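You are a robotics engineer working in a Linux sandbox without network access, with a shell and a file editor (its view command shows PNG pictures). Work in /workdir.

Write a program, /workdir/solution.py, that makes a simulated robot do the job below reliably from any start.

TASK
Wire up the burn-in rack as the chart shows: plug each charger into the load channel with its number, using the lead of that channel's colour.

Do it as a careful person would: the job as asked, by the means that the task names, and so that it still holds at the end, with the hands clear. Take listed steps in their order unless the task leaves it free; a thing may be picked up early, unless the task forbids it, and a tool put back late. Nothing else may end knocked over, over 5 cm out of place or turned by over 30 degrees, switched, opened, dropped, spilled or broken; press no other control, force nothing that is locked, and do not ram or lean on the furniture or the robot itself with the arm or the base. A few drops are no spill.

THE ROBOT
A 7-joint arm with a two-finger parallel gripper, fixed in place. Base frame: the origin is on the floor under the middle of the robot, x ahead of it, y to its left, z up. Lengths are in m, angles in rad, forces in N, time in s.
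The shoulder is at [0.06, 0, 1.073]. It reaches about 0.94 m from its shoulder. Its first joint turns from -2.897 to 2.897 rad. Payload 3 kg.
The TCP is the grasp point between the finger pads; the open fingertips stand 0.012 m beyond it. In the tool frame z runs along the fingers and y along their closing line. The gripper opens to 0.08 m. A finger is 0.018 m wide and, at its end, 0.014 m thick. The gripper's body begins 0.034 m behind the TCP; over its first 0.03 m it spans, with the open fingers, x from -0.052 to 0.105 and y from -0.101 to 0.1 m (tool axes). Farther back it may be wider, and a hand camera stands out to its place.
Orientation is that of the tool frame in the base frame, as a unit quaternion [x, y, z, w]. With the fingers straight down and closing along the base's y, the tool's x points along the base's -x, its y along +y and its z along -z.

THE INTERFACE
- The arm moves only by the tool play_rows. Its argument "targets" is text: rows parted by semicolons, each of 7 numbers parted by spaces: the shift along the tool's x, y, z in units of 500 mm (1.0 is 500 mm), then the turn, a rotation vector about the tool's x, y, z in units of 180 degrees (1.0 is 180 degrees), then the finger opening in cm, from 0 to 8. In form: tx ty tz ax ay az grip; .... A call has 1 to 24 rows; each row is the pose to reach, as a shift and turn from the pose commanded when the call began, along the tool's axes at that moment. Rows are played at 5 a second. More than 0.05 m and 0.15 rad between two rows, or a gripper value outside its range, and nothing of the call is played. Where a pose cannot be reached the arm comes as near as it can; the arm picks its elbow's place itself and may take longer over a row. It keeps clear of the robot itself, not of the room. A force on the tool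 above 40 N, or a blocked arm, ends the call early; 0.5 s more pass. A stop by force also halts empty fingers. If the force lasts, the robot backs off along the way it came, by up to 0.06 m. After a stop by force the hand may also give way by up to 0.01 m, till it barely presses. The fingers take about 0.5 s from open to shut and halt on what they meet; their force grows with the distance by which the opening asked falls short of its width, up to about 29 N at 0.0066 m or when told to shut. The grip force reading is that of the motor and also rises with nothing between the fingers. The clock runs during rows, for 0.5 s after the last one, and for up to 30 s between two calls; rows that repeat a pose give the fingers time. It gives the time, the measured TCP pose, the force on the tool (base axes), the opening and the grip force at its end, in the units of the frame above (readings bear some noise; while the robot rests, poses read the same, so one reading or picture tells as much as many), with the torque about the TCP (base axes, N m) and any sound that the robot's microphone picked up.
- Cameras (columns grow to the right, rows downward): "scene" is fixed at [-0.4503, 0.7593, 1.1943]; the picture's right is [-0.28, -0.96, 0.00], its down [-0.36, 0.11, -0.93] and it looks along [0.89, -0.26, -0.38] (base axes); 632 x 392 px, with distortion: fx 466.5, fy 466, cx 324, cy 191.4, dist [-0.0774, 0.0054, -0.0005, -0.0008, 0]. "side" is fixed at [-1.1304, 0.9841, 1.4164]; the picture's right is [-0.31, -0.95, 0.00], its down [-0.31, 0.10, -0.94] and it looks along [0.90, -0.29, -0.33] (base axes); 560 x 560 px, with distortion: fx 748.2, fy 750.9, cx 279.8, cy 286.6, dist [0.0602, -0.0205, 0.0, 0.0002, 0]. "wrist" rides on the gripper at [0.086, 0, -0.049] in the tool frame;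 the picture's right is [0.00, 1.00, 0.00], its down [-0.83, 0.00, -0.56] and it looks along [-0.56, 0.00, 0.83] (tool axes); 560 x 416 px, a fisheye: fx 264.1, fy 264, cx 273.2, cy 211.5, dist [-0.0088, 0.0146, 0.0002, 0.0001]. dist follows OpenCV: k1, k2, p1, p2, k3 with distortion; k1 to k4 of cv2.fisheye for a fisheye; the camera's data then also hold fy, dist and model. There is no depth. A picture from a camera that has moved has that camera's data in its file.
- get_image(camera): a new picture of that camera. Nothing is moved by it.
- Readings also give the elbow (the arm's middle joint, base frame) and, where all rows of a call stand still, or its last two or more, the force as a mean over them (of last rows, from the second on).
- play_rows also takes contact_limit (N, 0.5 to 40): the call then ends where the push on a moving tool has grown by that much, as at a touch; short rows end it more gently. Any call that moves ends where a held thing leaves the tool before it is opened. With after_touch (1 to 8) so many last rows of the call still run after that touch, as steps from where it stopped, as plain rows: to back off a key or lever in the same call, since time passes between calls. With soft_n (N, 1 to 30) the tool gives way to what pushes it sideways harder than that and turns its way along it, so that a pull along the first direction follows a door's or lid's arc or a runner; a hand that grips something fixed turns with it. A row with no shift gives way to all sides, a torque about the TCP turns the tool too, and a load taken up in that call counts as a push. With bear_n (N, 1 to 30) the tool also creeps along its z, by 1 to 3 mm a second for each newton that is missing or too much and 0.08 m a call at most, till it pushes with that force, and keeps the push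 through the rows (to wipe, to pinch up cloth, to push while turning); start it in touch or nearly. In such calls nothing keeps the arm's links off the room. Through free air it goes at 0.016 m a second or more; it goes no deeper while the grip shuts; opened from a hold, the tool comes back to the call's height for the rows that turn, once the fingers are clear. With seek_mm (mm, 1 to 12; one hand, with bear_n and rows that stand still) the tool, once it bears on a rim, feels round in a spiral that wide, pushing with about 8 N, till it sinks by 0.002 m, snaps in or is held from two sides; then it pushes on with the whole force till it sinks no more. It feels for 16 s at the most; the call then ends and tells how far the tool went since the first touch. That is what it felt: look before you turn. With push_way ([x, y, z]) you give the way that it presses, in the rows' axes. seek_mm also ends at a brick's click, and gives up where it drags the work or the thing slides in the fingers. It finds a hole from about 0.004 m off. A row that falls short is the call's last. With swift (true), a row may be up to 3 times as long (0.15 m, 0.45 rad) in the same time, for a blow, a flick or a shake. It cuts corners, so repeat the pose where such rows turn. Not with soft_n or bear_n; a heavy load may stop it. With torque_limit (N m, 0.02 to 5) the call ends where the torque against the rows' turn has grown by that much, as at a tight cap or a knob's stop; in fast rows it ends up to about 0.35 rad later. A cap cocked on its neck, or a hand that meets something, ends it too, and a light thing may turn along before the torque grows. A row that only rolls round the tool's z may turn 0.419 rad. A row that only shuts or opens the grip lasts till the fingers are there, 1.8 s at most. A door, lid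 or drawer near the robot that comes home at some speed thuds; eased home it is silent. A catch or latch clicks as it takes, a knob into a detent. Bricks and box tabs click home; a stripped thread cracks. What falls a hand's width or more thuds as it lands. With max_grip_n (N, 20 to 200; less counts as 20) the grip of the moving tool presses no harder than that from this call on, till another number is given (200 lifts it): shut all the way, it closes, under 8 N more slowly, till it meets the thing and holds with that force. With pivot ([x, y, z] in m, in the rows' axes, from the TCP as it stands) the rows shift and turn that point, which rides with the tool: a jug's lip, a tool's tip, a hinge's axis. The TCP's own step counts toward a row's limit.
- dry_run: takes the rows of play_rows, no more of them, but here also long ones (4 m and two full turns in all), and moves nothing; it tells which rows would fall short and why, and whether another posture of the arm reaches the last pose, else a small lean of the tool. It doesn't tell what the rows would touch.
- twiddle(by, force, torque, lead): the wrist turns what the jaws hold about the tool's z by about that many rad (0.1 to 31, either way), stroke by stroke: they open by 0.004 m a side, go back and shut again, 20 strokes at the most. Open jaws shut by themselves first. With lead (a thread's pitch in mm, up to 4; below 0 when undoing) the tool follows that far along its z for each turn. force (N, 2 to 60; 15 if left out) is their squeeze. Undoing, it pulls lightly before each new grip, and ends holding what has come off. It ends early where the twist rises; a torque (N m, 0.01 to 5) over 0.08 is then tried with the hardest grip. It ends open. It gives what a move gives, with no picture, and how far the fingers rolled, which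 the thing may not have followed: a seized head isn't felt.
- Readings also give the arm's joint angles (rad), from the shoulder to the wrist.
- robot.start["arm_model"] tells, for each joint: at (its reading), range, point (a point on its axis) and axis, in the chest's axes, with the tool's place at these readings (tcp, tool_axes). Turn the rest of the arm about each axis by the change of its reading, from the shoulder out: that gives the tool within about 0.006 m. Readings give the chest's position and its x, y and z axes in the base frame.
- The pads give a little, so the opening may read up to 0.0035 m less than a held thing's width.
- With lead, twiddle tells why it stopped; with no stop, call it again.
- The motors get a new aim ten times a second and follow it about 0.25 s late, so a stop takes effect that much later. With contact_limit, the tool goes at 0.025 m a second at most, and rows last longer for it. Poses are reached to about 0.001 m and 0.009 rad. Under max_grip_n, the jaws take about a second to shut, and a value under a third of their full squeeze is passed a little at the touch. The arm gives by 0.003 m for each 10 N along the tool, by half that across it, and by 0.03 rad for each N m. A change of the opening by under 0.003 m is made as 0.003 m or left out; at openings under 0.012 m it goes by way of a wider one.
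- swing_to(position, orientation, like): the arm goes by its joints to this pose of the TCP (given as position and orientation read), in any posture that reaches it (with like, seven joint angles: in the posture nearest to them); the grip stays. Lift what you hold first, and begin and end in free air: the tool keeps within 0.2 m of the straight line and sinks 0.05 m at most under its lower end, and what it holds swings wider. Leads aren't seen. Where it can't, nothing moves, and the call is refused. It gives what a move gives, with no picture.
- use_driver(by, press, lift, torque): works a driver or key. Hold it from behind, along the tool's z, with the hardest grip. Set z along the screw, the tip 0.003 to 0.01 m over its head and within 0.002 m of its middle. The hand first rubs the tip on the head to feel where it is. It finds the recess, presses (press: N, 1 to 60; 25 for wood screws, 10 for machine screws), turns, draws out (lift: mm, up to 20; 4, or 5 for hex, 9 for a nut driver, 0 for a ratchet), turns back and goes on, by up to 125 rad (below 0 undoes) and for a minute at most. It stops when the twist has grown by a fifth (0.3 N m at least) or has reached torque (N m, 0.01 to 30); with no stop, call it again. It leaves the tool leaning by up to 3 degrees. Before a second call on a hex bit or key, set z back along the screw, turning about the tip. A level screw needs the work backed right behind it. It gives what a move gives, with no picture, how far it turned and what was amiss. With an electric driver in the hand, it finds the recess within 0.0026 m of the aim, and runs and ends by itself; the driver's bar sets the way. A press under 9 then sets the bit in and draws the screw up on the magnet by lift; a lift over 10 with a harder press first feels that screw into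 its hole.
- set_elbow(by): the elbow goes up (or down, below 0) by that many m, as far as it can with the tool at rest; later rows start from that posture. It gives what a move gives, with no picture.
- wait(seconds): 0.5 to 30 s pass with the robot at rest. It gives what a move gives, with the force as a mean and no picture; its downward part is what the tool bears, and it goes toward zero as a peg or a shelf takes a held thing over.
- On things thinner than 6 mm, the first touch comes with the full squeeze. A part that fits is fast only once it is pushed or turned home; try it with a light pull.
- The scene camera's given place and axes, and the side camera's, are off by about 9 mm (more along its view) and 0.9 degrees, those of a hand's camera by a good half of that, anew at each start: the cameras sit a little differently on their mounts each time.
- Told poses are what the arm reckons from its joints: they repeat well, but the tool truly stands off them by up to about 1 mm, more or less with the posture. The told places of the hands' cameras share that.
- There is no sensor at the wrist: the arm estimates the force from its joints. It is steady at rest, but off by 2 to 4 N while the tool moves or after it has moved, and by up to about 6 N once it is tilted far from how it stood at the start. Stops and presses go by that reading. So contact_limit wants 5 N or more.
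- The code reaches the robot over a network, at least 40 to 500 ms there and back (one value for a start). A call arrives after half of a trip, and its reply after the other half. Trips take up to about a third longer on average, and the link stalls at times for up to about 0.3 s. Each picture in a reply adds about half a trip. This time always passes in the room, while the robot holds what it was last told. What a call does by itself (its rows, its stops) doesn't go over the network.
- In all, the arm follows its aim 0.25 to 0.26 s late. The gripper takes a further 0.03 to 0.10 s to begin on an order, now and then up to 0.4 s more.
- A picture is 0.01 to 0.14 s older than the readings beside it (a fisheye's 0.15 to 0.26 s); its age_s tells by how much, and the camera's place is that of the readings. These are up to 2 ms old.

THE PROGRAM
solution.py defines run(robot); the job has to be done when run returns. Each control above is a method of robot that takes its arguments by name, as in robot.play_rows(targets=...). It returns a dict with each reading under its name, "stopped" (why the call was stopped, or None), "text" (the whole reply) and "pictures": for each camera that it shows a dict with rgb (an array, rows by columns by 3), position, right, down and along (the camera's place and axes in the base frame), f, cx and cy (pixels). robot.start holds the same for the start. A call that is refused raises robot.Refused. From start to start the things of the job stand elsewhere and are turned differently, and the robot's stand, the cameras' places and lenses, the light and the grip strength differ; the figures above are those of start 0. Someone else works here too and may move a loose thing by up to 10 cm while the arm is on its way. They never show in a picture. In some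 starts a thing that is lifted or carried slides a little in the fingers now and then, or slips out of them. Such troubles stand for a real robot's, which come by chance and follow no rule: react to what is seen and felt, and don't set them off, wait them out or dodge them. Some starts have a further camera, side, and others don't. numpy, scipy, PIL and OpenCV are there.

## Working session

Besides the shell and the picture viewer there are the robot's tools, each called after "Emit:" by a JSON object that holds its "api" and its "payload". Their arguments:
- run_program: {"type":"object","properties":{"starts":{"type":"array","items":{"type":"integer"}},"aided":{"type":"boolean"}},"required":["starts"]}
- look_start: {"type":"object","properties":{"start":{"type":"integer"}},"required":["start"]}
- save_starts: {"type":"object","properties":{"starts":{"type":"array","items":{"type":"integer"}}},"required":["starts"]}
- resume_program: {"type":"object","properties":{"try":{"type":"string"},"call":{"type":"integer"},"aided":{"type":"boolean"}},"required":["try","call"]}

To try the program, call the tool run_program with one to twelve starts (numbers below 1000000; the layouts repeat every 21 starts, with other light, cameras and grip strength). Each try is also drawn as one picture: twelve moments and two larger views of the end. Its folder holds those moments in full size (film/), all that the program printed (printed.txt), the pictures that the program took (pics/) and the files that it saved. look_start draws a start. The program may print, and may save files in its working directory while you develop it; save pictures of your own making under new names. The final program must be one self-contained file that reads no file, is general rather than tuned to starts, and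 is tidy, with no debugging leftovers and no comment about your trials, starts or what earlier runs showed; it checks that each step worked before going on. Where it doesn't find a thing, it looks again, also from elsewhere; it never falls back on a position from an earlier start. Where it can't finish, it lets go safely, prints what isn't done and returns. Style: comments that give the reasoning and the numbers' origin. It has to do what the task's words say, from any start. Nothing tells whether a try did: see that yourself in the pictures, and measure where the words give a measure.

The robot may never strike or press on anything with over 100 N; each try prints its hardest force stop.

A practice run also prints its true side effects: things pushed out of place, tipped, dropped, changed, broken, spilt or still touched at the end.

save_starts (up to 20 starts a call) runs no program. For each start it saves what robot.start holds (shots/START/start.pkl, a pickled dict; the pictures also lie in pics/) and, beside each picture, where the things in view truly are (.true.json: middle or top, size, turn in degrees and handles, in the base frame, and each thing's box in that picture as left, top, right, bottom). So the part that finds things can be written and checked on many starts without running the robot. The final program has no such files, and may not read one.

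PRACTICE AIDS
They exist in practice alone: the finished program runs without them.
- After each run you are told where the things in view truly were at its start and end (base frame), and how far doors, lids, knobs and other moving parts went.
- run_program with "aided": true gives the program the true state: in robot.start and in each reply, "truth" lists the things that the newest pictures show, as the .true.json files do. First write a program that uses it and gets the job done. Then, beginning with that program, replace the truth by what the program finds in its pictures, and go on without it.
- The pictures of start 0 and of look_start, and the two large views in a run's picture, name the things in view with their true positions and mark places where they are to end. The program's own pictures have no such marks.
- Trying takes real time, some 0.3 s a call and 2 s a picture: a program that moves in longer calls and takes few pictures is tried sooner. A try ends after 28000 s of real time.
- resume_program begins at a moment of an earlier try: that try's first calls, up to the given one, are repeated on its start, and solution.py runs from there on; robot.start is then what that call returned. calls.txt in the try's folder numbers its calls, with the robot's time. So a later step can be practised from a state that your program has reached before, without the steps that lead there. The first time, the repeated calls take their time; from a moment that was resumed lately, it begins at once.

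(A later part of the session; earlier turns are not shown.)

```bash
cd /workdir; cat src/d_arm.py src/e_survey.py src/f_grip.py src/g_push.py
```

```text
# ---------------------------------------------------------------- the arm

class Arm:
    """Moves and pictures in the bank's frame."""

    def __init__(self, robot):
        self.robot, self.reading = robot, robot.start
        self.frame, self.mount = BASE, np.zeros(6)
        self.grip = 0.08
        self.sounds = []
        model = robot.start["arm_model"]
        self.shoulder = np.array(robot.start["chest position"]) + model["point"][0]
        self.wrist_range = model["range"][6]
        self.precise = None

    def base_pose(self):
        if self.precise is not None:
            return self.precise
        return np.array(self.reading["position"]), Rotation.from_quat(self.reading["orientation"]).as_matrix()

    @property
    def at(self):
        return self.frame.into(self.base_pose()[0])

    @property
    def axes(self):
        return self.frame.axes.T @ self.base_pose()[1]

    @property
    def tilt(self):
        return np.arctan2(-self.axes[2, 0], -self.axes[2, 2])

    @property
    def heading(self):
        """With as many full turns as the last joint's reading shows."""
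        across = self.axes[:, 1]
        near = self.azimuth(self.at) - self.reading["joint angles"][6]
        return near + wrap(np.arctan2(-across[1], -across[0]) - near)

    @property
    def width(self):
        return self.reading["grip_width"]

    @property
    def force(self):
        return np.array(self.reading.get("mean force") or self.reading["wrist_force"]) @ self.frame.axes

    def azimuth(self, at):
        """The heading from the shoulder to a point. The last joint reads about azimuth less heading."""
        u, n, _ = at - self.frame.into(self.shoulder)
        return np.arctan2(-u, n)

    def heading_range(self, at, margin=0.3):
        return self.azimuth(at) - self.wrist_range[1] + margin, self.azimuth(at) - self.wrist_range[0] - margin

    def unwound(self, at, heading):
        """The heading with the number of full turns that suits the last joint."""
        middle = np.mean(self.heading_range(at))
        return middle + wrap(heading - middle)

    def stretch(self, at, heading, tilt):
        """How far the wrist's centre would be from the shoulder; 0.719 is the arm's whole length. That
        centre lies 0.2068 behind the TCP and 0.088 off the tool's axis (from the arm's model)."""
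        axis = tool_axes(heading, tilt)[:, 2]
        span = self.frame.into(self.shoulder) - (np.asarray(at) - 0.2068 * axis)
        along = span @ axis
        return np.hypot(np.linalg.norm(span - along * axis) - 0.088, along)

    def listen(self, reply):
        """A plug snaps as it goes home and pops as it comes out."""
        self.sounds += re.findall("snap|pop", " ".join(re.findall("^heard.*", reply["text"], re.MULTILINE)))
        return reply

    def play(self, poses, **options):
        """Play (place, axes, opening) rows. They are reckoned from the measured pose, so playing the
        same pose again takes out what is left of an error."""
        at, axes = self.at, self.axes
        rows = [np.r_[(p - at) @ axes / 0.5, Rotation.from_matrix(axes.T @ r).as_rotvec() / np.pi, grip * 100]
                for p, r, grip in poses]
        self.reading = self.listen(self.robot.play_rows(
            targets=";".join(" ".join("%.5f" % v for v in row) for row in rows), **options))
        self.precise = None
        return not self.reading["stopped"]

    def move(self, *stations, step=0.04, hold=0, grip=None, **options):
        """Go through (place, heading, tilt) stations in straight lines. False if it was stopped."""
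        self.grip = self.grip if grip is None else grip
        last, poses = np.r_[self.at, self.heading, self.tilt], []
        for at, heading, tilt in stations:
            goal = np.r_[at, heading, tilt]
            count = int(max(np.linalg.norm((goal - last)[:3]) / step, np.linalg.norm((goal - last)[3:]) / 0.125)) + 1
            poses += [(p[:3], tool_axes(*p[3:]), self.grip) for p in np.linspace(last, goal, count + 1)[1:]]
            last = goal
        poses += poses[-1:] * hold
        return all(self.play(poses[i:i + 24], **options) for i in range(0, len(poses), 24))

    def shift(self, by, rows=1, hold=0, grip=None, **options):
        """Move by a vector without turning."""
        self.grip = self.grip if grip is None else grip
        return self.play([(self.at + np.asarray(by) * min(i / rows, 1), self.axes, self.grip)
                          for i in range(1, rows + hold + 1)], **options)

    def look(self):
        picture = self.listen(self.robot.get_image(camera="wrist"))["pictures"]["wrist"]
        view = View(picture, self.width, self.mount).place(self.frame, self.mount)
        self.precise = view.tool_pose()
        return view

    def within_reach(self, at, heading, tilt):
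        """The station, brought toward the shoulder and into the last joint's range as far as need be."""
        at = np.array(at, float)
        inward = (self.frame.into(self.shoulder) - at) * (1, 1, 0)
        while self.stretch(at, heading, tilt) > 0.69:
            at += 0.01 * inward / np.linalg.norm(inward)
        return at, np.clip(self.unwound(at, heading), *self.heading_range(at)), tilt

    def view_from(self, at, heading=0.0, tilt=0.0):
        """A picture from there, or from as near to there as the arm reaches. It is taken at rest, since
        the hand camera's pictures are up to 0.26 s old."""
        self.move(self.within_reach(at, heading, tilt), hold=2)
        return self.look()


# ---------------------------------------------------------------- the survey

# Place, heading and tilt of the survey's pictures. The turned ones show the camera's sideways error,
# the tilted ones its error in height; the hand stays at least 4 cm off the rack in all of them.
SURVEY = (((-0.2, -0.08, 0.18), 0.0, 0.1), ((-0.13, 0.02, 0.15), 0.0, 0.45), ((-0.08, -0.06, 0.15), 0.9, 0.0),
          ((0.0, -0.08, 0.2), 0.0, -0.3), ((0.0, -0.06, 0.08), 0.0, 0.0), ((0.08, -0.06, 0.15), -0.9, 0.0),
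          ((0.13, 0.02, 0.15), 0.0, 0.45), ((0.2, -0.08, 0.18), 0.0, 0.0))
OVERVIEW = (0.0, -0.15, 0.31)


def approach_bank(arm, rough):
    """Look down at where the bank is thought to be, till the hand camera agrees. Gives its frame or None."""
    for _ in range(3):
        arm.frame = rough
        score, found = spot_bank(arm.view_from(OVERVIEW))
        if score < 1.5:
            return None
        if np.linalg.norm(found.origin - rough.origin) < 0.05 and abs(wrap(found.yaw - rough.yaw)) < 0.2:
            return found
        rough = found
    return None


def bank_guesses(arm):
    """Rough frames of the bank: from the start's pictures, then from a sweep of the hand round the robot."""
    spots = [spot_bank(View(picture)) for picture in arm.robot.start["pictures"].values()]
    yield from (frame for score, frame in sorted(spots, key=lambda spot: -spot[0]) if score > 1.0)
    for yaw in (0.8, 0.0, -0.8, -1.6, 1.6):
        arm.frame = Frame(0, 0, TABLE_Z, yaw)
        score, frame = spot_bank(arm.view_from((0, 0.42, 0.4), 0.0, 0.35))
        if score > 1.0:
            yield frame


def survey(arm):
    """Find the rack and measure it. Afterwards the arm works in the bank's frame."""
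    for guess in bank_guesses(arm):
        rough = approach_bank(arm, guess)
        if rough is None:
            continue
        arm.frame, rack = rough, Rack(rough)
        views = [arm.view_from(*station) for station in SURVEY]
        if rack.fit(views):
            arm.frame, arm.mount = rack.frame, rack.mount
            return rack
        arm.move((OVERVIEW, 0, 0))
    raise Trouble("the rack wasn't found")


# ---------------------------------------------------------------- choosing a grip

FINGER_HALF, FINGER_THICK, FINGER_TIP = 0.009, 0.014, 0.012
CORD_THICK = 0.0036
# Of the arm's 0.719 m, so that the elbow isn't quite straight.
FULL_STRETCH = 0.708
# The last joint is planned to stay this far from its ends.
WRIST_MARGIN = 0.12
# Beyond 0.5 the hand camera would come down on the table.
TILTS = np.arange(0, 0.51, 0.1)
# The upright of the rack with the chart on it.
UPRIGHT = np.array([(-0.3, 0.15, 0), (0.3, 0.35, 0.36)])


def hand_outline(opening):
    """Points on the underside of the hand, in the tool frame: the robot's data, narrowed by touching."""
    palm = [(x, y, z) for x, z in ((-0.018, -0.035), (0.018, -0.035), (-0.03, -0.05), (0.03, -0.05))
            for y in np.linspace(-0.101, 0.101, 21)]
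    bulge = [(-0.052, y, -0.04) for y in np.linspace(-0.04, 0.04, 5)]
    camera = [(x, y, z) for x, z in ((0.075, -0.045), (0.095, -0.048), (0.105, -0.058)) for y in (-0.025, 0, 0.025)]
    fingers = [(x, side * (opening / 2 + y), z) for x in (-0.01, 0.01) for side in (-1, 1)
               for y, z in ((0, FINGER_TIP), (FINGER_THICK, FINGER_TIP), (0.017, -0.01), (0.034, -0.03))]
    return np.array(palm + bulge + camera + fingers)


def under_fingers(at, heading, inner, outer):
    """A point for each square millimetre under both fingers, from inner to outer off the middle."""
    side = np.arange(inner, outer, 0.001)
    along, across = np.meshgrid(np.linspace(-0.01, 0.01, 21), np.r_[side, -side])
    return at + along[..., None] * level(heading) + across[..., None] * level(heading + np.pi / 2)


class Grip:
    """Where the hand shuts: over a point of the table, with the fingertips at the height floor."""

    def __init__(self, over, heading, tilt, opening, floor, cost):
        tips = FINGER_TIP * np.cos(tilt) + FINGER_HALF * abs(np.sin(tilt))
        self.at = over * (1, 1, 0) - level(heading) * FINGER_TIP * np.sin(tilt) + UP * (floor + tips)
        self.heading, self.tilt, self.opening, self.floor, self.cost = heading, tilt, opening, floor, cost

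    def station(self, rise=0.0):
        return self.at + UP * rise, self.heading, self.tilt


def plug_grips(sheet, plug):
    """Grips on a plug's body for which the fingers find room. 3 mm behind the middle is best: the
    fingers then stay off the face even if the plug slides back in them."""
    clutter, width = sheet.clutter(plug), np.ptp(plug.section[:, 0]) + 0.0008
    for slide, yaw, gap in itertools.product((-0.003, 0, -0.006, 0.003), (0, -0.18, 0.18, -0.36, 0.36), (0.006, 0.0025)):
        # Jaws that are set askew turn the plug into line as they shut.
        over, heading = plug.at + slide * level(plug.heading), plug.heading + yaw
        opening = width / np.cos(yaw) + 2 * FINGER_HALF * abs(np.tan(yaw)) + 2 * gap
        below = sheet.lookup(clutter, under_fingers(over, heading, width / 2, opening / 2 + FINGER_THICK + 0.001), 0)
        if (below == LUMP).sum() > 8:
            continue
        cords = (below == CORD).sum() > 8
        floor = max(CORD_THICK + 0.0002 if cords else 0.001, plug.at[2] - HEIGHT[plug.kind] / 2)
        cost = abs(slide + 0.003) * 100 + abs(yaw) * 3 + 0.5 * (gap < 0.004) + 0.5 * cords
        for tilt in TILTS:
            yield Grip(over, heading, tilt, opening, floor, cost)


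def cord_grips(sheet, channel, points, near):
    """Grips at these points of a cord, where nothing else lies under the fingers; the nearer the better."""
    clutter, opening = sheet.clutter(), 0.012
    for over, heading in points:
        below = sheet.lookup(clutter, under_fingers(over, heading, 0.0045, opening / 2 + FINGER_THICK + 0.001), 0)
        between = sheet.lookup(sheet.owners, under_fingers(over, heading, 0, 0.002), BARE)
        if (below > 0).sum() < 12 and (between == channel).mean() > 0.5:
            for tilt in TILTS:
                yield Grip(over, heading, tilt, opening, 0.0004, 17 * np.linalg.norm((over - near)[:2]))


# ---------------------------------------------------------------- pushing a plug home

# A plug's middle is this far before the face when its tip is 4 mm off, and when it is home.
POISED, HOME = 0.028, 0.016


class Push:
    """Ways to get the held plug into the port before it. Made while the plug is still clear of it."""

    # A plug takes about 14 N; the robot's estimate is off by up to 6 N, and the fingers hold over 30 N.
    FORCE = 24
    # What the push grows by per metre of commanded travel across the tool, measured on a seated plug.
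    STIFFNESS = 2900.0

    def __init__(self, arm, mouth, heading):
        self.arm, self.mouth, self.heading, self.way = arm, mouth, heading, level(heading)
        self.free, self.heard, self.start = arm.force @ self.way, len(arm.sounds), arm.at

    @property
    def home(self):
        return self.arm.sounds[self.heard:][-1:] == ["snap"]

    @property
    def bearing(self):
        return {"bear_n": self.FORCE, "push_way": list(self.way @ self.arm.axes)}

    def ease(self):
        self.arm.shift(-self.way * max(self.free - self.arm.force @ self.way - 4, 0) / self.STIFFNESS, hold=1)

    def straight(self, distance):
        """The rows go 7 mm beyond home, for the arm gives way by that much."""
        self.arm.shift(self.way * (distance + 0.007), rows=22, hold=2, contact_limit=self.FORCE)

    def seek(self, radius):
        """Feel round for the hole. True if the metal is then at least half-way in."""
        arm = self.arm
        self.ease()
        arm.shift(-self.way * 0.002, hold=1)
        arm.shift(np.zeros(3), hold=5, seek_mm=radius, **self.bearing)
        deep = (arm.at - self.start) @ self.way > POISED - HOME - METAL / 2
        return self.home or (deep and "held from two sides" in arm.reading["text"])

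    def rock(self):
        """A plug that sits askew in the fingers sticks short of home: tip it up and down under the
        push, about the mouth. The hand never leans toward the rack."""
        arm, at, tilt = self.arm, self.arm.at, self.arm.tilt
        for pitch in (0.06, 0.12, 0.2, -0.06, -0.12, 0.0):
            if not self.home and tilt + pitch > -0.04:
                turn = Rotation.from_rotvec(np.cross(self.way, UP) * pitch)
                arm.move((self.mouth + turn.apply(at - self.mouth), self.heading, tilt + pitch), hold=4, **self.bearing)
```

```bash
cd /workdir; cat src/h_job.py src/z_dev.py
```

```text
# ---------------------------------------------------------------- the job

# At TRAVEL_H the fingertips pass over the wired cords; at HANG_H a whole lead hangs clear of the table.
TRAVEL_H, HOVER_H, HANG_H = 0.14, 0.085, 0.36
# What the opening may read on a flat plug, a barrel plug (flat-on to edge-on) and a cord; the pads give 0.9 mm.
HELD_WIDTH, CORD_WIDTH = ((0.0145, 0.0160), (0.0090, 0.0155)), (0.0014, 0.0040)
# Eight leads take 8 to 12 steps; the rest is for second tries.
MOST_STEPS = 40


def in_loop(at, channel):
    """Whether a plug there would be hemmed in by this channel's cord, which ends as a loop 0.045 to
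    either side of its socket and 0.085 out from the bank; the rest is room for the fingers."""
    return -0.075 < at[0] - CHANNEL_U[channel] < 0.06 and at[1] > -0.105


def nearest(sheets, at):
    return min(sheets, key=lambda sheet: abs(sheet.eye[0] - at[0]))


class Job:
    def __init__(self, arm, rack):
        self.arm, self.rack = arm, rack
        self.seated = np.zeros((8, 2), bool)
        self.setbacks = np.zeros(8, int)
        self.reasons = {}
        self.sheets = []
        # The held plug: its middle in the tool frame, and the hand's tilt that makes it level.
        self.offset, self.level_tilt = np.zeros(3), 0.0

    # -------- places

    def mouth(self, channel, kind):
        """The middle of the port or socket, and the heading into it."""
        if kind == FLAT:
            return self.rack.chargers.out((CHANNEL_U[channel], 0, PORT_H)), self.rack.chargers.yaw - np.pi / 2
        return np.array([CHANNEL_U[channel], 0, SOCKET_H]), 0.0

    def reaches_port(self, channel, kind, tilt):
        mouth, heading = self.mouth(channel, kind)
        return self.arm.stretch(mouth - level(heading) * HOME + UP * 0.01, heading, tilt) < FULL_STRETCH

    def hand_fits(self, grip):
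        """Whether the hand keeps 4 mm off the rack and the seated barrel plugs. All of these stand on
        the table, so the way straight down is then clear as well."""
        points = grip.at + hand_outline(grip.opening) @ tool_axes(grip.heading, grip.tilt).T
        barrels = [((u - 0.006, -0.045, 0), (u + 0.006, 0, 0.037)) for u in CHANNEL_U[self.seated[:, BARREL]]]
        boxes = np.array([*FIXTURES, UPRIGHT, *barrels])[:, :, None]
        return np.maximum(boxes[:, 0] - points, points - boxes[:, 1]).max(-1).min() > 0.004

    def best_grip(self, grips, to_insert=None):
        """The cheapest grip that the arm can take, and can also bring to the port of the plug to_insert."""
        arm, options = self.arm, []
        for grip in grips:
            tilt = grip.tilt - (to_insert.pitch if to_insert else 0)
            if to_insert and not self.reaches_port(to_insert.channel, to_insert.kind, tilt):
                continue
            grip.heading = arm.unwound(grip.at, grip.heading)
            low, high = arm.heading_range(grip.at, WRIST_MARGIN)
            if low < grip.heading < high and arm.stretch(*grip.station()) < FULL_STRETCH:
                # A little tilt keeps the palm off the rack; much of it leaves less of the pads on a plug.
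                grip.cost += 2 * abs(tilt - 0.1)
                options.append(grip)
        return next((grip for grip in sorted(options, key=lambda grip: grip.cost) if self.hand_fits(grip)), None)

    def crowding(self, channel, patches):
        """How crowded these patches of the table were at the last scan; the lead's own cord doesn't count."""
        maps = {sheet: sheet.clutter() for sheet in self.sheets}
        costs = []
        for patch in patches:
            sheet = nearest(self.sheets, patch.reshape(-1, 3).mean(0))
            below, own = sheet.lookup(maps[sheet], patch, 0), sheet.lookup(sheet.owners, patch, BARE) == channel
            costs.append(30 * (below == LUMP).mean() + 8 * ((below == CORD) & ~own).mean())
        return np.array(costs)

    def free_spot(self, plug):
        """A place near the plug where it can lie, pointing at the rack, with room for the fingers."""
        spots = plane(plug.at[0] + np.arange(-0.12, 0.121, 0.01), np.arange(-0.17, -0.055, 0.01), 0.005).reshape(-1, 3)
        spots = spots[(np.linalg.norm(spots - plug.at, axis=1) > 0.04) & (abs(spots[:, 0]) < 0.42)]
        room = plane(np.arange(-0.028, 0.028, 0.001), np.arange(-0.024, 0.024, 0.001), 0)
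        costs = [10 * np.linalg.norm(spot - plug.at) + 5 * any(in_loop(spot + 0.02 * AHEAD, k) for k in range(8))
                 + 100 * max(self.arm.stretch(spot + UP * 0.01, 0.0, 0.3) - 0.69, 0) for spot in spots]
        return spots[(costs + self.crowding(plug.channel, (spot + room for spot in spots))).argmin()]

    def free_lane(self, channel):
        """The middle of the clearest lane for a lead, between the wired loops and the table's edge."""
        middles = plane(np.arange(-0.18, 0.181, 0.02), (-0.13, -0.16), 0).reshape(-1, 3)
        room = plane(np.arange(-0.05, 0.05, 0.002), np.arange(-0.03, 0.03, 0.002), 0)
        costs = sum(self.crowding(channel, (middle + (u, 0, 0) + room for middle in middles)) for u in (-0.12, 0, 0.12))
        return middles[(costs + abs(middles[:, 0])).argmin()]

    # -------- looking

    def travel(self, at, heading=0.0, tilt=0.0):
        """Go up, across and down, so as not to sweep through cords."""
        arm = self.arm
        height = max(TRAVEL_H, min(arm.at[2], at[2]))
        stations = [(arm.at * (1, 1, 0) + UP * height, arm.heading, arm.tilt)] if arm.at[2] < height - 0.01 else []
        stations += [(at * (1, 1, 0) + UP * height, heading, tilt)] if at[2] < height else []
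        if not arm.move(*stations, (at, heading, tilt), hold=2):
            raise Trouble("the hand was stopped on its way")

    def sheet_from(self, station, middle, reach):
        self.travel(*station)
        return Sheet(self.arm.look(), middle, reach)

    def loose(self, channel):
        return tuple(kind for kind in (FLAT, BARREL) if not self.seated[channel, kind])

    def scan(self):
        """Look over the whole table. Gives the loose plugs, each from the view most nearly above it."""
        places = np.array([-0.33, -0.11, 0.11, 0.33]) * (1 if self.arm.at[0] < 0 else -1)
        # After a setback the places differ, so that a misleading view isn't repeated.
        places = places + 0.03 * np.sin(2 * self.setbacks.sum())
        self.arm.grip, self.sheets, found = 0.03, [], {}
        for u in places:
            sheet = self.sheet_from(self.arm.within_reach((u, -0.12, 0.17), 0.0, 0.0), np.array([u, 0]), (0.18, 0.3))
            self.sheets.append(sheet)
            for channel in np.flatnonzero(~self.seated.all(1)):
                for kind, plug in sheet.plugs(channel, self.loose(channel)).items():
                    found.setdefault((channel, kind), []).append((plug.misfit + abs(plug.at[0] - sheet.eye[0]), plug))
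        return {key: min(seen, key=lambda entry: entry[0])[1] for key, seen in found.items()}

    def look_for(self, channel, kind, near):
        """A view from beside the place; with the one from above it also shows the plug's height."""
        for side in (1, -1):
            u = near[0] - side * np.copysign(0.07, near[0]) * (-1) ** self.setbacks[channel]
            station = self.arm.within_reach((u, min(near[1] + 0.06, -0.06), 0.15), 0.0, 0.0)
            sheet = self.sheet_from(station, near, 0.15)
            plug = sheet.plugs(channel, self.loose(channel)).get(kind)
            if plug:
                return sheet, plug
        raise Trouble("its %s plug isn't in sight" % KINDS[kind])

    def look_down(self, grip):
        self.arm.grip = 0.03
        return self.sheet_from(grip.station(HOVER_H - grip.at[2]), grip.at, 0.13)

    def inspect(self):
        """Look along the rack, two channels at a time, and see to each plug that doesn't show in its place."""
        self.arm.grip = 0.08
        for pair in np.arange(8).reshape(4, 2):
            self.travel(*self.arm.within_reach((CHANNEL_U[pair].mean(), -0.01, 0.17), 0.0, 0.2))
            self.arm.look()
        self.arm.sounds.clear()

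    # -------- handling

    def carry(self, *stations, **options):
        if not self.arm.move(*stations, **options) or self.arm.width < CORD_WIDTH[0]:
            raise Trouble("the hand was stopped, or lost what it held")

    def settle(self, *stations):
        """The last station is played twice, which brings the error from 1 mm to 0.3 mm."""
        self.carry(*stations, step=0.02, hold=2)
        self.carry(stations[-1], hold=2)

    def lower(self, station):
        """Go down to a station, the last 14 mm (more than a plug is high) gently. Gives the miss."""
        arm, (at, heading, tilt) = self.arm, station
        self.carry((at + UP * 0.014, heading, tilt), step=0.03, hold=1)
        free = arm.force[2]
        arm.move(station, step=0.002, hold=1, contact_limit=12)
        miss = np.linalg.norm(arm.at - at)
        if arm.force[2] - free > 5:  # the arm gives 0.3 mm per newton along the tool
            arm.shift(UP * (arm.force[2] - free - 2) * 0.0003)
        return miss

    def shut(self, widths):
        self.arm.shift(np.zeros(3), hold=2, grip=0.0)
        if not widths[0] < self.arm.width < widths[1]:
            raise Trouble("the fingers shut to %.4f m" % self.arm.width)

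    def shut_on(self, grip, widths):
        self.arm.grip = grip.opening
        if self.lower(grip.station()) > 0.0035:
            raise Trouble("the fingers didn't get down")
        self.shut(widths)

    def note_hold(self, at, pitch=0.0):
        self.offset, self.level_tilt = (at - self.arm.at) @ self.arm.axes * (1, 0, 1), self.arm.tilt - pitch

    def open(self):
        self.arm.shift(np.zeros(3), hold=2, grip=min(self.arm.width + 0.011, 0.03))

    def release(self):
        self.open()
        self.arm.shift(UP * 0.06, rows=3)

    def take(self, channel, kind, near, to_insert=True):
        """Grip a loose plug. A flat one that can't be gripped as it lies is drawn to a better place first."""
        for _ in range(4):
            beside, plug = self.look_for(channel, kind, near)
            grip = self.best_grip(plug_grips(beside, plug), to_insert and plug)
            if grip:
                above = self.look_down(grip)
                now = above.plugs(channel, self.loose(channel)).get(kind)
                if not now or np.linalg.norm(now.at - plug.at) > 0.008:
                    near = (now or plug).at
                    continue
                plug = fit_plug([beside, above], now)
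                grip = self.best_grip(plug_grips(above, plug), to_insert and plug)
            if grip:
                self.shut_on(grip, HELD_WIDTH[kind])
                self.note_hold(plug.at, plug.pitch)
                return plug
            if kind == BARREL:
                break
            near = self.drag(beside, plug)
        raise Trouble("its %s plug can't be gripped" % KINDS[kind])

    def pinch(self, sheet, channel, points_on, near):
        """Pinch a cord at the best of the points that points_on finds on a sheet. Gives the grip."""
        grip = self.best_grip(cord_grips(sheet, channel, points_on(sheet), near))
        if grip:
            sheet = self.look_down(grip)
            grip = self.best_grip(cord_grips(sheet, channel, points_on(sheet), grip.at))
        if not grip:
            raise Trouble("there is no room to grip its cord")
        self.shut_on(grip, CORD_WIDTH)
        self.note_hold(self.arm.at * (1, 1, 0) + UP * CORD_THICK)
        return grip

    def drag(self, sheet, plug):
        """Draw a plug to a free spot by the cord behind it. Gives that spot."""
        grip = self.pinch(sheet, plug.channel, lambda seen: seen.trace(plug, 0.11)[4::2], plug.at)
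        spot = self.free_spot(plug)
        goal = spot - AHEAD * np.linalg.norm((plug.at - grip.at)[:2])
        goal[1], goal[2] = max(goal[1], -0.21), grip.at[2]
        self.carry(grip.station(0.015), (goal + UP * 0.015, 0.0, grip.tilt), step=0.012)
        self.lower((goal + UP * CORD_THICK, 0.0, grip.tilt))
        self.release()
        return spot

    def put_down(self, spot, heading):
        """Lay the held plug level on the table, or on a cord that may be there."""
        arm, tilt = self.arm, self.level_tilt
        at = spot * (1, 1, 0) + UP * 0.008 - tool_axes(heading, tilt) @ self.offset
        height = UP * max(arm.at[2], 0.04)
        self.carry((arm.at * (1, 1, 0) + height, arm.heading, arm.tilt), (at * (1, 1, 0) + height, heading, tilt),
                   step=0.015)
        self.lower((at, heading, tilt))
        self.release()

    def hang(self, over, heading):
        """Lift the held lead till it hangs free, and bring it over a point of the table."""
        arm, tilt = self.arm, self.level_tilt
        self.carry((arm.at + UP * 0.03, arm.heading, arm.tilt),
                   arm.within_reach((arm.at[0], -0.13, HANG_H), 0.0, tilt), step=0.025)
        self.carry(arm.within_reach((over[0], over[1], HANG_H), heading, tilt), step=0.025, hold=3)

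    def lay_out(self, channel, by_flat):
        """Lay the held lead along a free lane, its flat plug to the left: the wrist can always turn so."""
        middle, heading = self.free_lane(channel), np.pi / 2 if by_flat else -np.pi / 2
        self.hang(middle - 0.08 * level(heading), heading)
        at, heading, tilt = self.arm.within_reach(middle + 0.12 * level(heading) + UP * 0.04, heading, self.level_tilt)
        self.carry((at, heading, tilt), step=0.015)
        self.put_down(at, heading)

    # -------- plugging

    def seat_grip(self, channel, kind):
        """The grip on a plug that sits in its port: 5 mm behind its middle, in case it isn't quite home."""
        mouth, heading = self.mouth(channel, kind)
        tilt = next((tilt for tilt in TILTS[1:] if self.reaches_port(channel, kind, tilt)), TILTS[-1])
        return Grip(mouth - level(heading) * (HOME + 0.005), heading, tilt, WIDTH[kind] + 0.014, mouth[2] - 0.004, 0)

    def push_home(self, channel, kind):
        """Bring the held plug before its port and push it in. True if it snapped home, and is let go."""
        arm, (mouth, heading) = self.arm, self.mouth(channel, kind)
        way, tilt = level(heading), self.level_tilt
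        poised = (mouth - way * POISED - tool_axes(heading, tilt) @ self.offset, heading, tilt)
        self.settle((poised[0] - way * 0.012, heading, tilt), poised)
        push = Push(arm, mouth, heading)
        push.straight(POISED - HOME)
        if not push.home and (push.seek(4) or push.seek(8)):
            push.rock()
            if not push.home:  # it has slid back so far that the fingers meet the face: grip it anew
                push.ease()
                self.open()
                self.settle(self.seat_grip(channel, kind).station())
                self.shut(HELD_WIDTH[kind])
                self.note_hold(mouth - way * HOME)
                push.straight(METAL / 2)
                push.rock()
        push.ease()
        self.seated[channel, kind] = push.home
        if push.home:
            self.release()
        else:
            self.draw_out()
        return self.seated[channel, kind]

    def draw_out(self):
        """Draw the held plug straight back from its port, and up over the neighbours' cords."""
        arm = self.arm
        self.carry((arm.at - level(arm.heading) * 0.025, arm.heading, arm.tilt), step=0.003)
        self.carry((arm.at - AHEAD * 0.02 + UP * 0.03, 0.0, arm.tilt), step=0.015)

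    def unplug(self, channel, kind):
        grip, (mouth, heading) = self.seat_grip(channel, kind), self.mouth(channel, kind)
        self.arm.grip = grip.opening
        self.travel(*grip.station(0.045))
        self.seated[channel, kind] = False
        self.shut_on(grip, HELD_WIDTH[kind])
        self.note_hold(mouth - level(heading) * HOME)
        self.draw_out()

    def plug_flat(self, channel):
        """The lead, held by its flat plug, is set down along its channel: the barrel plug lands near the
        table's edge, pointing away from the bank, with the cord over the bank behind it."""
        (u, face, _), tilt = self.mouth(channel, FLAT)[0], self.level_tilt
        # After a setback the barrel plug is landed to one side or the other.
        landing = np.array([CHANNEL_U[channel] + 0.06 * np.sin(2 * self.setbacks[channel]), -0.14, 0])
        self.hang(landing, 0.0)
        self.carry((landing + (0, 0.02, 0.26), 0.0, tilt), ((u, face - 0.065, 0.13), 0.0, tilt), step=0.02)
        if not self.push_home(channel, FLAT):
            self.lay_out(channel, by_flat=True)
            raise Trouble("its flat plug didn't go in")
        self.plug_barrel(channel, landing - AHEAD * 0.04)

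    def plug_barrel(self, channel, near):
        """The plug is turned round well above the table, so that the cord falls into a loop."""
        arm, plug = self.arm, self.take(channel, BARREL, near)
        u, tilt, heading = CHANNEL_U[channel], self.level_tilt, arm.heading
        self.carry((arm.at + UP * 0.02, heading, arm.tilt), ((u, -0.12, 0.11), heading, tilt), step=0.025)
        self.carry(((u, -0.06, 0.11), 0.0, tilt))
        if not self.push_home(channel, BARREL):
            self.carry(((u, -0.06, 0.11), 0.0, tilt), step=0.015)
            self.put_down(plug.at + AHEAD * 0.02, heading)
            raise Trouble("its barrel plug didn't go in")

    # -------- the steps, and their order

    def wire(self, channel, near):
        self.take(channel, FLAT, near)
        self.plug_flat(channel)

    def move_aside(self, channel, near):
        self.put_down(self.free_spot(self.take(channel, FLAT, near, to_insert=False)), 0.0)

    def rehang(self, channel):
        """For a barrel plug that can't be had where it lies: start the lead again from its flat plug."""
        self.setbacks[channel] += 1
        self.unplug(channel, FLAT)
        self.plug_flat(channel)

    def lay_anew(self, channel, barrel):
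        """For a flat plug that can't be had where it lies: lift the lead by another part and lay it out."""
        self.setbacks[channel] += 1
        if self.seated[channel, BARREL]:
            self.unplug(channel, BARREL)
        elif barrel and self.best_grip(plug_grips(nearest(self.sheets, barrel.at), barrel)):
            self.take(channel, BARREL, barrel.at, to_insert=False)
        else:
            sheet = max(self.sheets, key=lambda seen: len(seen.cord_points(channel)))
            self.pinch(sheet, channel, lambda seen: seen.cord_points(channel), sheet.eye + AHEAD * 0.06)
        self.lay_out(channel, by_flat=False)

    def awkwardness(self, plug, plugs):
        """What speaks against taking this flat plug now: cords across its lead, or no room to grip it."""
        sheet, crossed = nearest(self.sheets, plug.at), set()
        for end in (plugs.get((plug.channel, kind)) for kind in (FLAT, BARREL)):
            trail = sheet.trace(end, 0.135) if end else []
            owners = [int(sheet.lookup(sheet.owners, at, BARE)) for at, _ in trail]
            crossed |= {owner for owner in owners if owner < BARE and owner != plug.channel}
        grip = self.best_grip(plug_grips(sheet, plug), plug)
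        return 4 * len(crossed) + (grip.cost if grip else 6)

    def next_step(self):
        """The next step, its channel and what else it needs. A lead that is begun or was dropped lies
        across the others' way and comes first, unless it keeps failing; each third try starts it anew."""
        plugs = self.scan()
        left = np.flatnonzero(~self.seated.all(1))
        left = left[self.setbacks[left] // 4 == min(self.setbacks[left] // 4)]
        flats = {}
        for channel in left:
            anew, flat, barrel = self.setbacks[channel] % 3 == 2, *(plugs.get((channel, k)) for k in (FLAT, BARREL))
            if self.seated[channel, FLAT]:
                return (self.plug_barrel, channel, barrel.at) if barrel and not anew else (self.rehang, channel)
            if flat and not anew and not self.seated[channel, BARREL]:
                flats[channel] = flat
            elif self.setbacks[channel]:
                return self.lay_anew, channel, barrel
        if not flats:
            return self.lay_anew, left[0], plugs.get((left[0], BARREL))
        costs = {channel: self.awkwardness(plug, plugs) for channel, plug in flats.items()}
        in_way = {k: [other for other in flats if other != k and in_loop(flats[other].at, k)] for k in flats}
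        channel = min(flats, key=lambda k: costs[k] + sum(5 + costs[other] for other in in_way[k]))
        if in_way[channel]:
            channel = min(in_way[channel], key=costs.get)
            return self.move_aside, channel, flats[channel].at
        return self.wire, channel, flats[channel].at

    def let_go(self):
        """Open the hand after a step has failed; what it holds in the air is set down first."""
        arm = self.arm
        if arm.grip == 0 and arm.width > CORD_WIDTH[0] and arm.at[2] > 0.06:
            with contextlib.suppress(Trouble, arm.robot.Refused):
                self.put_down(np.array([np.clip(arm.at[0], -0.3, 0.3), -0.12, 0]), arm.heading)
        self.release()

    def work(self):
        for _ in range(MOST_STEPS):
            channel = None
            try:
                if self.seated.all() or "pop" in self.arm.sounds:
                    self.inspect()
                if self.seated.all():
                    break
                step, channel, *details = self.next_step()
                step(channel, *details)
            except (Trouble, self.arm.robot.Refused) as trouble:
                if channel is not None:
                    self.setbacks[channel] += 1
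                    self.reasons[channel] = trouble
                self.let_go()
        self.arm.move((self.arm.at + UP * 0.05, self.arm.heading, self.arm.tilt), (OVERVIEW, 0.0, 0.0))


def run(robot):
    arm = Arm(robot)
    try:
        job = Job(arm, survey(arm))
    except (Trouble, robot.Refused) as trouble:
        print("Nothing is wired: %s." % trouble)
        return
    job.work()
    for channel in np.flatnonzero(~job.seated.all(1)):
        print("Channel %d (%s) isn't wired: %s." % (channel + 1, COLOURS[channel],
                                                  job.reasons.get(channel, "no tries were left")))




import pickle, builtins, time
LOG = open('log.txt', 'w')
def fmt(x):
    if isinstance(x, np.ndarray): return np.round(x, 4).tolist()
    if isinstance(x, (float, np.floating)): return round(float(x), 4)
    if isinstance(x, np.integer): return int(x)
    if isinstance(x, Plug): return 'P(%s %s %s h%.2f p%.2f r%.2f m%.2f)' % (COLOURS[x.channel], KINDS[x.kind], fmt(x.at), x.heading, x.pitch, x.roll, x.misfit)
    if isinstance(x, Grip): return 'G(%s h%.2f t%.2f o%.4f f%.4f c%.2f)' % (fmt(x.at), x.heading, x.tilt, x.opening, x.floor, x.cost)
    if isinstance(x, Sheet): return 'S'
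    if isinstance(x, (tuple, list)): return [fmt(y) for y in x]
    if isinstance(x, dict): return {str(fmt(k)): fmt(v) for k, v in x.items()}
    if hasattr(x, '__next__') or callable(x): return '-'
    return x
RACK = [None]; DEPTH = [0]; ARM = [None]; COUNT = [0]; TRUTH = [None]; CALLS = [0]
def log(*a):
    builtins.print('  ' * DEPTH[0], *[fmt(x) for x in a], file=LOG, flush=True)
def look(self):
    r = self.listen(self.robot.get_image(camera="wrist")); CALLS[0] += 1
    view = View(r["pictures"]["wrist"], self.width, self.mount).place(self.frame, self.mount)
    self.precise = view.tool_pose(); ARM[0] = self
    pic = dict(view.picture); pic['rgb'] = None
    pic['rgb'] = cv2.imencode('.png', view.rgb)[1]
    pickle.dump(dict(picture=pic, width=self.width, frame=(*self.frame.origin, self.frame.yaw), chargers=tuple(RACK[0].values[10:]) if RACK[0] else (0,0.1,0,np.pi/2), mount=self.mount, truth=r.get('truth'), at=self.at, time=self.reading['time']), open('w%03d.pkl' % COUNT[0], 'wb'))
    view.index = COUNT[0]; TRUTH[0] = r.get('truth'); log('look w%03d' % COUNT[0], self.at, 't', self.reading['time'])
    COUNT[0] += 1
    return view
Arm.look = look
SKIP = ('time','position','orientation','wrist_force','mean force','ft_torque','grip_width','finger_force','joint angles','elbow','chest position','chest axes',"joints allow a turn about the tool's z of")
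_play = Arm.play
def play(self, poses, **o):
    r = _play(self, poses, **o); CALLS[0] += 1
    ex = [l[:170] for l in self.reading['text'].split('\n') if l.split(':')[0] not in SKIP]
    log('#%d' % CALLS[0], 't%.0f' % self.reading['time'], len(poses), 'at', (self.at * 1000).round(1), 'miss %.1f' % (1000 * np.linalg.norm(self.at - poses[-1][0])), 'h%.2f t%.2f q7 %.2f' % (self.heading, self.tilt, self.reading['joint angles'][6]), 'F', self.force.round(1), 'w', self.width, {k: v for k, v in o.items() if k != 'push_way'} or '', *ex)
    return r
Arm.play = play
EVENTS = []
def traced(cls, name, result=True):
    f = getattr(cls, name)
    def g(self, *a, **k):
        log('>', name, *[x for x in a if not isinstance(x, dict)], k or ''); DEPTH[0] += 1
        try: r = f(self, *a, **k)
        except Trouble as t:
            DEPTH[0] -= 1
            if not hasattr(t, 'told'): t.told = 1; log('! TROUBLE', name, t); EVENTS.append('[#%d %s: %s]' % (CALLS[0], name, t))
            raise
        if name in 'drag move_aside rehang lay_anew'.split(): EVENTS.append(name)
        DEPTH[0] -= 1
        if r is not None and result: log('<', name, r)
        if name == 'take' and TRUTH[0]:
            for t in TRUTH[0]:
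                if t['name'] == '%s %s plug' % (COLOURS[r.channel], KINDS[r.kind]):
                    log('  TRUE err', ((r.at - self.arm.frame.into(t['centre'])) @ r.axes.T * 1000).round(1), 'pitch', r.pitch, np.radians(90 - t['tilt']), 'offset', self.offset)
        return r
    setattr(cls, name, g)
for n in 'free_spot free_lane scan look_for shut_on take pinch drag put_down push_home plug_flat plug_barrel move_aside let_go inspect rehang lay_anew lay_out unplug wire'.split():
    if hasattr(Job, n): traced(Job, n)
_survey = survey
def survey(arm):
    RACK[0] = _survey(arm); log('rack', RACK[0].values, RACK[0].miss, RACK[0].count); return RACK[0]
_run = run
def run(robot):
    t = time.time()
    try: _run(robot)
    finally: builtins.print('sim %.0f real %.0f cpu %.0f' % (ARM[0].reading['time'], time.time() - t, time.process_time()), *EVENTS)
```

```bash
cd /workdir; for f in dev.py mkres.py fin.py why.py see.py crop.py hand.py full.py t22.py t23.py; do echo "=== $f"; cat $f; done; ls runs | tail -30
```

```text
=== dev.py
import numpy as np, cv2, pickle, glob, os, sys, time
os.chdir('/workdir')
for f in sorted(glob.glob('src/[a-w]_*.py')): exec(compile(open(f).read(), f, 'exec'))
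from mont import mont
def loadv(f, frame=None, mount=None):
    d = pickle.load(open(f, 'rb')); p = d['picture']; p['rgb'] = cv2.imdecode(p['rgb'], 1)
    v = View(p, d['width'], d['mount'] if mount is None else mount); v.frame = frame or Frame(*d['frame']); v.mount = d['mount'] if mount is None else mount
    v.place(v.frame, v.mount); v.truth = d['truth']; v.meta = d; v.name = f; v.index=int(f[-7:-4]); return v
def log(*a): print(*[np.round(x, 4).tolist() if isinstance(x, np.ndarray) else round(float(x), 4) if isinstance(x, (float, np.floating)) else x for x in a])

def rundir(s): return sorted(glob.glob(f'runs/01[234]_start{s}'))[-1]
def views(s): return [loadv(f) for f in sorted(glob.glob(rundir(s)+'/w*.pkl'))[-9:]]
def ortho(V,res=0.0015,ur=(-0.52,0.5),nr=(-0.3,0.03),h=0.003):
    G=plane(np.arange(*ur,res),np.arange(nr[1],nr[0],-res),h); out=np.zeros(G.shape,np.uint8); best=np.full(G.shape[:2],9.)
    for v in V:
        im,seen=v.sample(G); d=np.linalg.norm(G-v.at,axis=-1)**2/v.at[2]; m=seen&(d<best); out[m]=im[m]; best[m]=d[m]
    return out[:,:,::-1].copy()
import json
PAL=np.uint8([(40,40,220),(0,220,240),(60,180,40),(230,90,30),(0,130,255),(255,255,255),(200,40,150),(0,0,0),(150,150,150),(90,70,70)])
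def draw(sh,plugs=(),sc=1):
    im=PAL[sh.owners]
    for p in plugs:
        q=sh.cells(p.at+np.array([[-1,-1],[1,-1],[1.6,0],[1,1],[-1,1]])*(BODY_HALF,WIDTH[p.kind]/2)@p.axes[:2])
        cv2.polylines(im,[np.rint(q).astype(np.int32)],True,(255,255,0) if p.kind==0 else (255,0,255),1)
        cv2.putText(im,'',(0,0),0,.3,(0,0,0))
    return im[::-1].copy()
def truths(s,fr):
    tr=json.load(open(glob.glob(f'shots/{s}/pics/*scene*.true.json')[0]))['things']; out={}
    for t in tr:
        w=t['name'].split()
        if w[-1]=='plug':
            h=np.radians(t['yaw']+90)-fr.yaw; out[COLOURS.index(w[0]),KINDS.index(w[1])]=(fr.into(t['centre']),h)
    return out
=== mkres.py
# mkres.py rundir body.py : builds solution.py that restores the survey of that run and then runs body
import sys,pickle,glob,subprocess,numpy as np,re
d=pickle.load(open(sorted(glob.glob(sys.argv[1]+'/w*.pkl'))[-1],'rb'))
s=int(sys.argv[1].split('start')[1])
st=pickle.load(open(f'shots/{s%21}/start.pkl','rb'))
ch=d.get('chargers',(0,0.1,0,np.pi/2))
open('/tmp/x_res.py','w').write(f'''
def run(robot):
    robot.start.setdefault('arm_model', {dict(range=st['arm_model']['range'],point=st['arm_model']['point'])!r})
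    robot.start.setdefault('chest position', {st['chest position']!r})
    arm = Arm(robot); ARM[0] = arm
    rack = Rack(Frame(*{[float(x) for x in d['frame']]})); rack.adopt(np.array({[float(x) for x in (*d['mount'],*d['frame'],*ch)]}))
    arm.frame, arm.mount = rack.frame, rack.mount
    job = Job(arm, rack); RACK[0] = rack
    arm.grip = 0.0 if arm.reading['finger_force'] > 10 else arm.width
'''+''.join('    '+l for l in open(sys.argv[2])))
subprocess.run(['./build.sh','/tmp/x_res.py'])
=== fin.py
# fin.py dirs... : the closing close-ups, rectified
exec(open('dev.py').read())
ims=[]
for d in sys.argv[1:]:
    V=[loadv(f) for f in sorted(glob.glob(d+'/w*.pkl'))[-4:]]; ch=Frame(*V[0].meta['chargers']); rows=[[],[]]
    for k in range(8):
        v=min(V,key=lambda v:abs(v.at[0]-CHANNEL_U[k]))
        G=plane(np.arange(-0.031,0.031,0.0004)+CHANNEL_U[k],np.arange(0.012,-0.05,-0.0004),0)
        for r,g in enumerate((ch.out(G+UP*(PORT_H+0.0045)),G+UP*(SOCKET_H+0.0055))):
            im=v.sample(g)[0][:,:,::-1].copy()
            for n in (-0.002,-0.030): y=int((0.012-n)/0.0004); im[y,:30]=im[y,-30:]=(255,0,255)
            rows[r].append(im)
    ims.append(np.vstack([np.hstack(r) for r in rows]))
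mont(ims,1,'v/a.png')
=== why.py
# why.py 'run glob' 'pattern' [max]: the last picture before each trouble that matches, rectified and classified
exec(open('dev.py').read())
import re
ims=[]
for d in sorted(glob.glob(sys.argv[1])):
    L=open(d+'/log.txt').read().split('\n'); w=None; at=None; name=''
    for i,l in enumerate(L):
        m=re.search(r'look w(\d+)',l)
        if m: w=int(m.group(1))
        m=re.search(r"< look_for \['S', 'P\((\w+) (\w+) (\[.*?\]) (.*?)\)",l)
        if m: at=np.array(eval(m.group(3))); name=m.group(1)+' '+m.group(2)+' '+m.group(4)
        if re.search(sys.argv[2],l) and at is not None:
            v=loadv(f'{d}/w{w:03d}.pkl'); G=plane(at[0]+np.arange(-0.11,0.11,0.0007),at[1]+np.arange(0.09,-0.09,-0.0007),0.005)
            im=v.sample(G)[0][:,:,::-1].copy()
            cv2.putText(im,'%s w%d L%d %.3f %.3f'%(d[-2:],w,i+1,at[0],at[1]),(2,12),0,.42,(0,255,255),1); cv2.putText(im,name,(2,26),0,.42,(0,255,255),1); cv2.circle(im,(157,128),2,(255,0,255),-1)
            ims.append(im)
print(len(ims)); mont(ims[:int(sys.argv[3]) if len(sys.argv)>3 else 20],4,'v/a.png')
=== see.py
# see.py run:idx ... : picture, and its sheet with the plugs found
exec(open('dev.py').read())
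ims=[]
for a in sys.argv[2:]:
    s,w=a.split(':'); v=loadv(f'runs/{sys.argv[1]}_start{s}/w{int(w):03d}.pkl')
    sh=Sheet(v,v.at*(1,1,0)+(v.meta['at']-v.at)*(1,1,0),0.13); ps=[p for c in range(8) for p in sh.plugs(c).values()]
    im=cv2.resize(v.rgb[::-1,::-1,::-1],None,fx=0.7,fy=0.7); d=draw(sh,ps); o=np.zeros((im.shape[0],262,3),np.uint8); o[:d.shape[0],:d.shape[1]]=d[:im.shape[0],:262]
    im=np.hstack([im,o]); cv2.putText(im,a,(2,12),0,.45,(0,255,255),1); ims.append(im)
    print(a,[(COLOURS[p.channel],p.kind,round(p.misfit,2)) for p in ps])
mont(ims,2,'v/a.png')
=== crop.py
exec(open('dev.py').read())
# crop.py dir idx:u:n ...
ims=[]
for a in sys.argv[1:]:
    if a.startswith('runs'): d=a; continue
    i,u,n=a.split(':'); v=loadv(f'{d}/w{int(i):03d}.pkl'); c=np.array([float(u),float(n),0.005])
    G=c+plane(np.arange(-45,45,.25),np.arange(45,-45,-.25),0)*.001
    im=v.sample(G)[0][:,:,::-1].copy(); cv2.putText(im,d[-8:]+' '+i,(3,15),0,.5,(0,255,255),1); ims.append(im)
mont(ims,min(5,len(ims)),'v/a.png')
=== hand.py
exec(open('dev.py').read())
ims=[]
for a in sys.argv[1:]:
    if a.startswith('runs'): d=a; continue
    v=loadv(f'{d}/w{int(a):03d}.pkl'); im=cv2.resize(v.rgb[230:380,200:350][::-1,::-1,::-1],None,fx=2.4,fy=2.4,interpolation=cv2.INTER_CUBIC)
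    cv2.putText(im,d[-8:]+' '+a,(3,15),0,.5,(0,255,255),1); ims.append(im)
mont(ims,min(5,len(ims)),'v/a.png')
=== full.py
exec(open('dev.py').read())
ims=[]
for a in sys.argv[1:]:
    if a.startswith('runs'): d=a; continue
    v=loadv(f'{d}/w{int(a):03d}.pkl'); im=cv2.resize(v.rgb[::-1,::-1,::-1],None,fx=1.5,fy=1.5,interpolation=cv2.INTER_CUBIC)
    cv2.putText(im,d[-8:]+' '+a,(3,15),0,.5,(0,255,255),1); ims.append(im)
mont(ims,min(2,len(ims)),'v/a.png')
=== t22.py
import re,glob,sys,numpy as np
# per push: what it took
out={}
for d in sorted(glob.glob(sys.argv[1])):
    L=open(d+'/log.txt').read().split('\n'); row=[]
    for i,l in enumerate(L):
        m=re.search(r'> push_home (\d) (\d)',l)
        if not m: continue
        j=i+1; s=''
        while j<len(L) and 'push_home' not in L[j]:
            x=L[j]
            c='p' if 'contact_limit' in x else 's' if 'seek_mm' in x else 'r' if 'bear_n' in x else ''
            s+=c.upper() if 'snap' in x else c
            j+=1
        row.append('%s%s:%s'%(m.group(1),'fb'[int(m.group(2))],s))
        out.setdefault((m.group(2),s),0); out[m.group(2),s]+=1
    print(d[-8:],' '.join(r for r in row if not r.endswith(':P')))
print(sorted(out.items()))
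=== t23.py
import re,glob,sys,numpy as np
R=[]
for d in sorted(glob.glob(sys.argv[1])):
    L=open(d+'/log.txt').read().split('\n'); P=None
    for i,l in enumerate(L):
        m=re.search(r'< take P\((\w+) (\w+) (\[.*?\]) h(\S+) p(\S+) r(\S+) m(\S+)\)',l)
        if m: P=m
        if '> unplug' in l: P=None
        m=re.search(r'> push_home (\d) (\d)',l)
        if not m or not P: continue
        j=i+1; rows=[]; s=''
        while j<len(L) and 'push_home' not in L[j]:
            x=L[j]; q=re.search(r"at (\[.*?\]) miss \S+ h(\S+) t(\S+) q7 \S+ F (\[.*?\]) w (\S+)",x)
            c='p' if 'contact_limit' in x else 's' if 'seek_mm' in x else 'r' if 'bear_n' in x else ''
            s+=c.upper() if 'snap' in x else c
            if q: rows.append((np.array(eval(q.group(1))),c,float(q.group(5)),float(q.group(3))))
            j+=1
        k=[n for n,r in enumerate(rows) if r[1]=='p'][0]; e=[n for n,r in enumerate(rows) if r[1] in ('p','s')]; e=e[1] if len(s)>1 and len(e)>1 else e[0]
        dl=rows[e][0]-rows[k-1][0]
        R.append((int(m.group(2)),d[-2:],P.group(1),eval(P.group(3))[2]*1000,float(P.group(5)),float(P.group(6)),rows[k][2]*1000,dl[0],dl[2],rows[k][0][1]-rows[k-1][0][1],s))
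for kind in (0,1):
    A=np.array([r[3:10] for r in R if r[0]==kind]); ok=np.array([r[10]=='P' for r in R if r[0]==kind])
    print(kind,'h pitch roll w du dh dn'); print(' ok  ',A[ok].mean(0).round(3),A[ok].std(0).round(3)); print(' fail',A[~ok].mean(0).round(3),A[~ok].std(0).round(3)); print(' corr dh~h,pitch',np.corrcoef(A.T)[5,:2].round(2), np.linalg.lstsq(np.c_[np.ones(len(A)),A[:,0]-5,A[:,1]],A[:,5],rcond=None)[0].round(2))
if len(sys.argv)>2:
  for r in sorted(R,key=lambda r:(r[0],r[4])):
    if r[10]!='P': print(r[0],r[1],r[2][:3],'h%.1f p%.2f r%.2f w%.1f du%.1f dh%.1f dn%.0f'%r[3:10],r[10])
013_start7
013_start8
013_start9
014_start14
014_start15
014_start16
014_start17
014_start19
015_start0
016_start0
016_start14
016_start2
016_start5
017_start0
018_start14
019_start2
020_start14
021_start0
022_start21
022_start22
022_start23
022_start24
022_start25
022_start26
022_start27
022_start28
022_start29
022_start30
022_start31
022_start32
```

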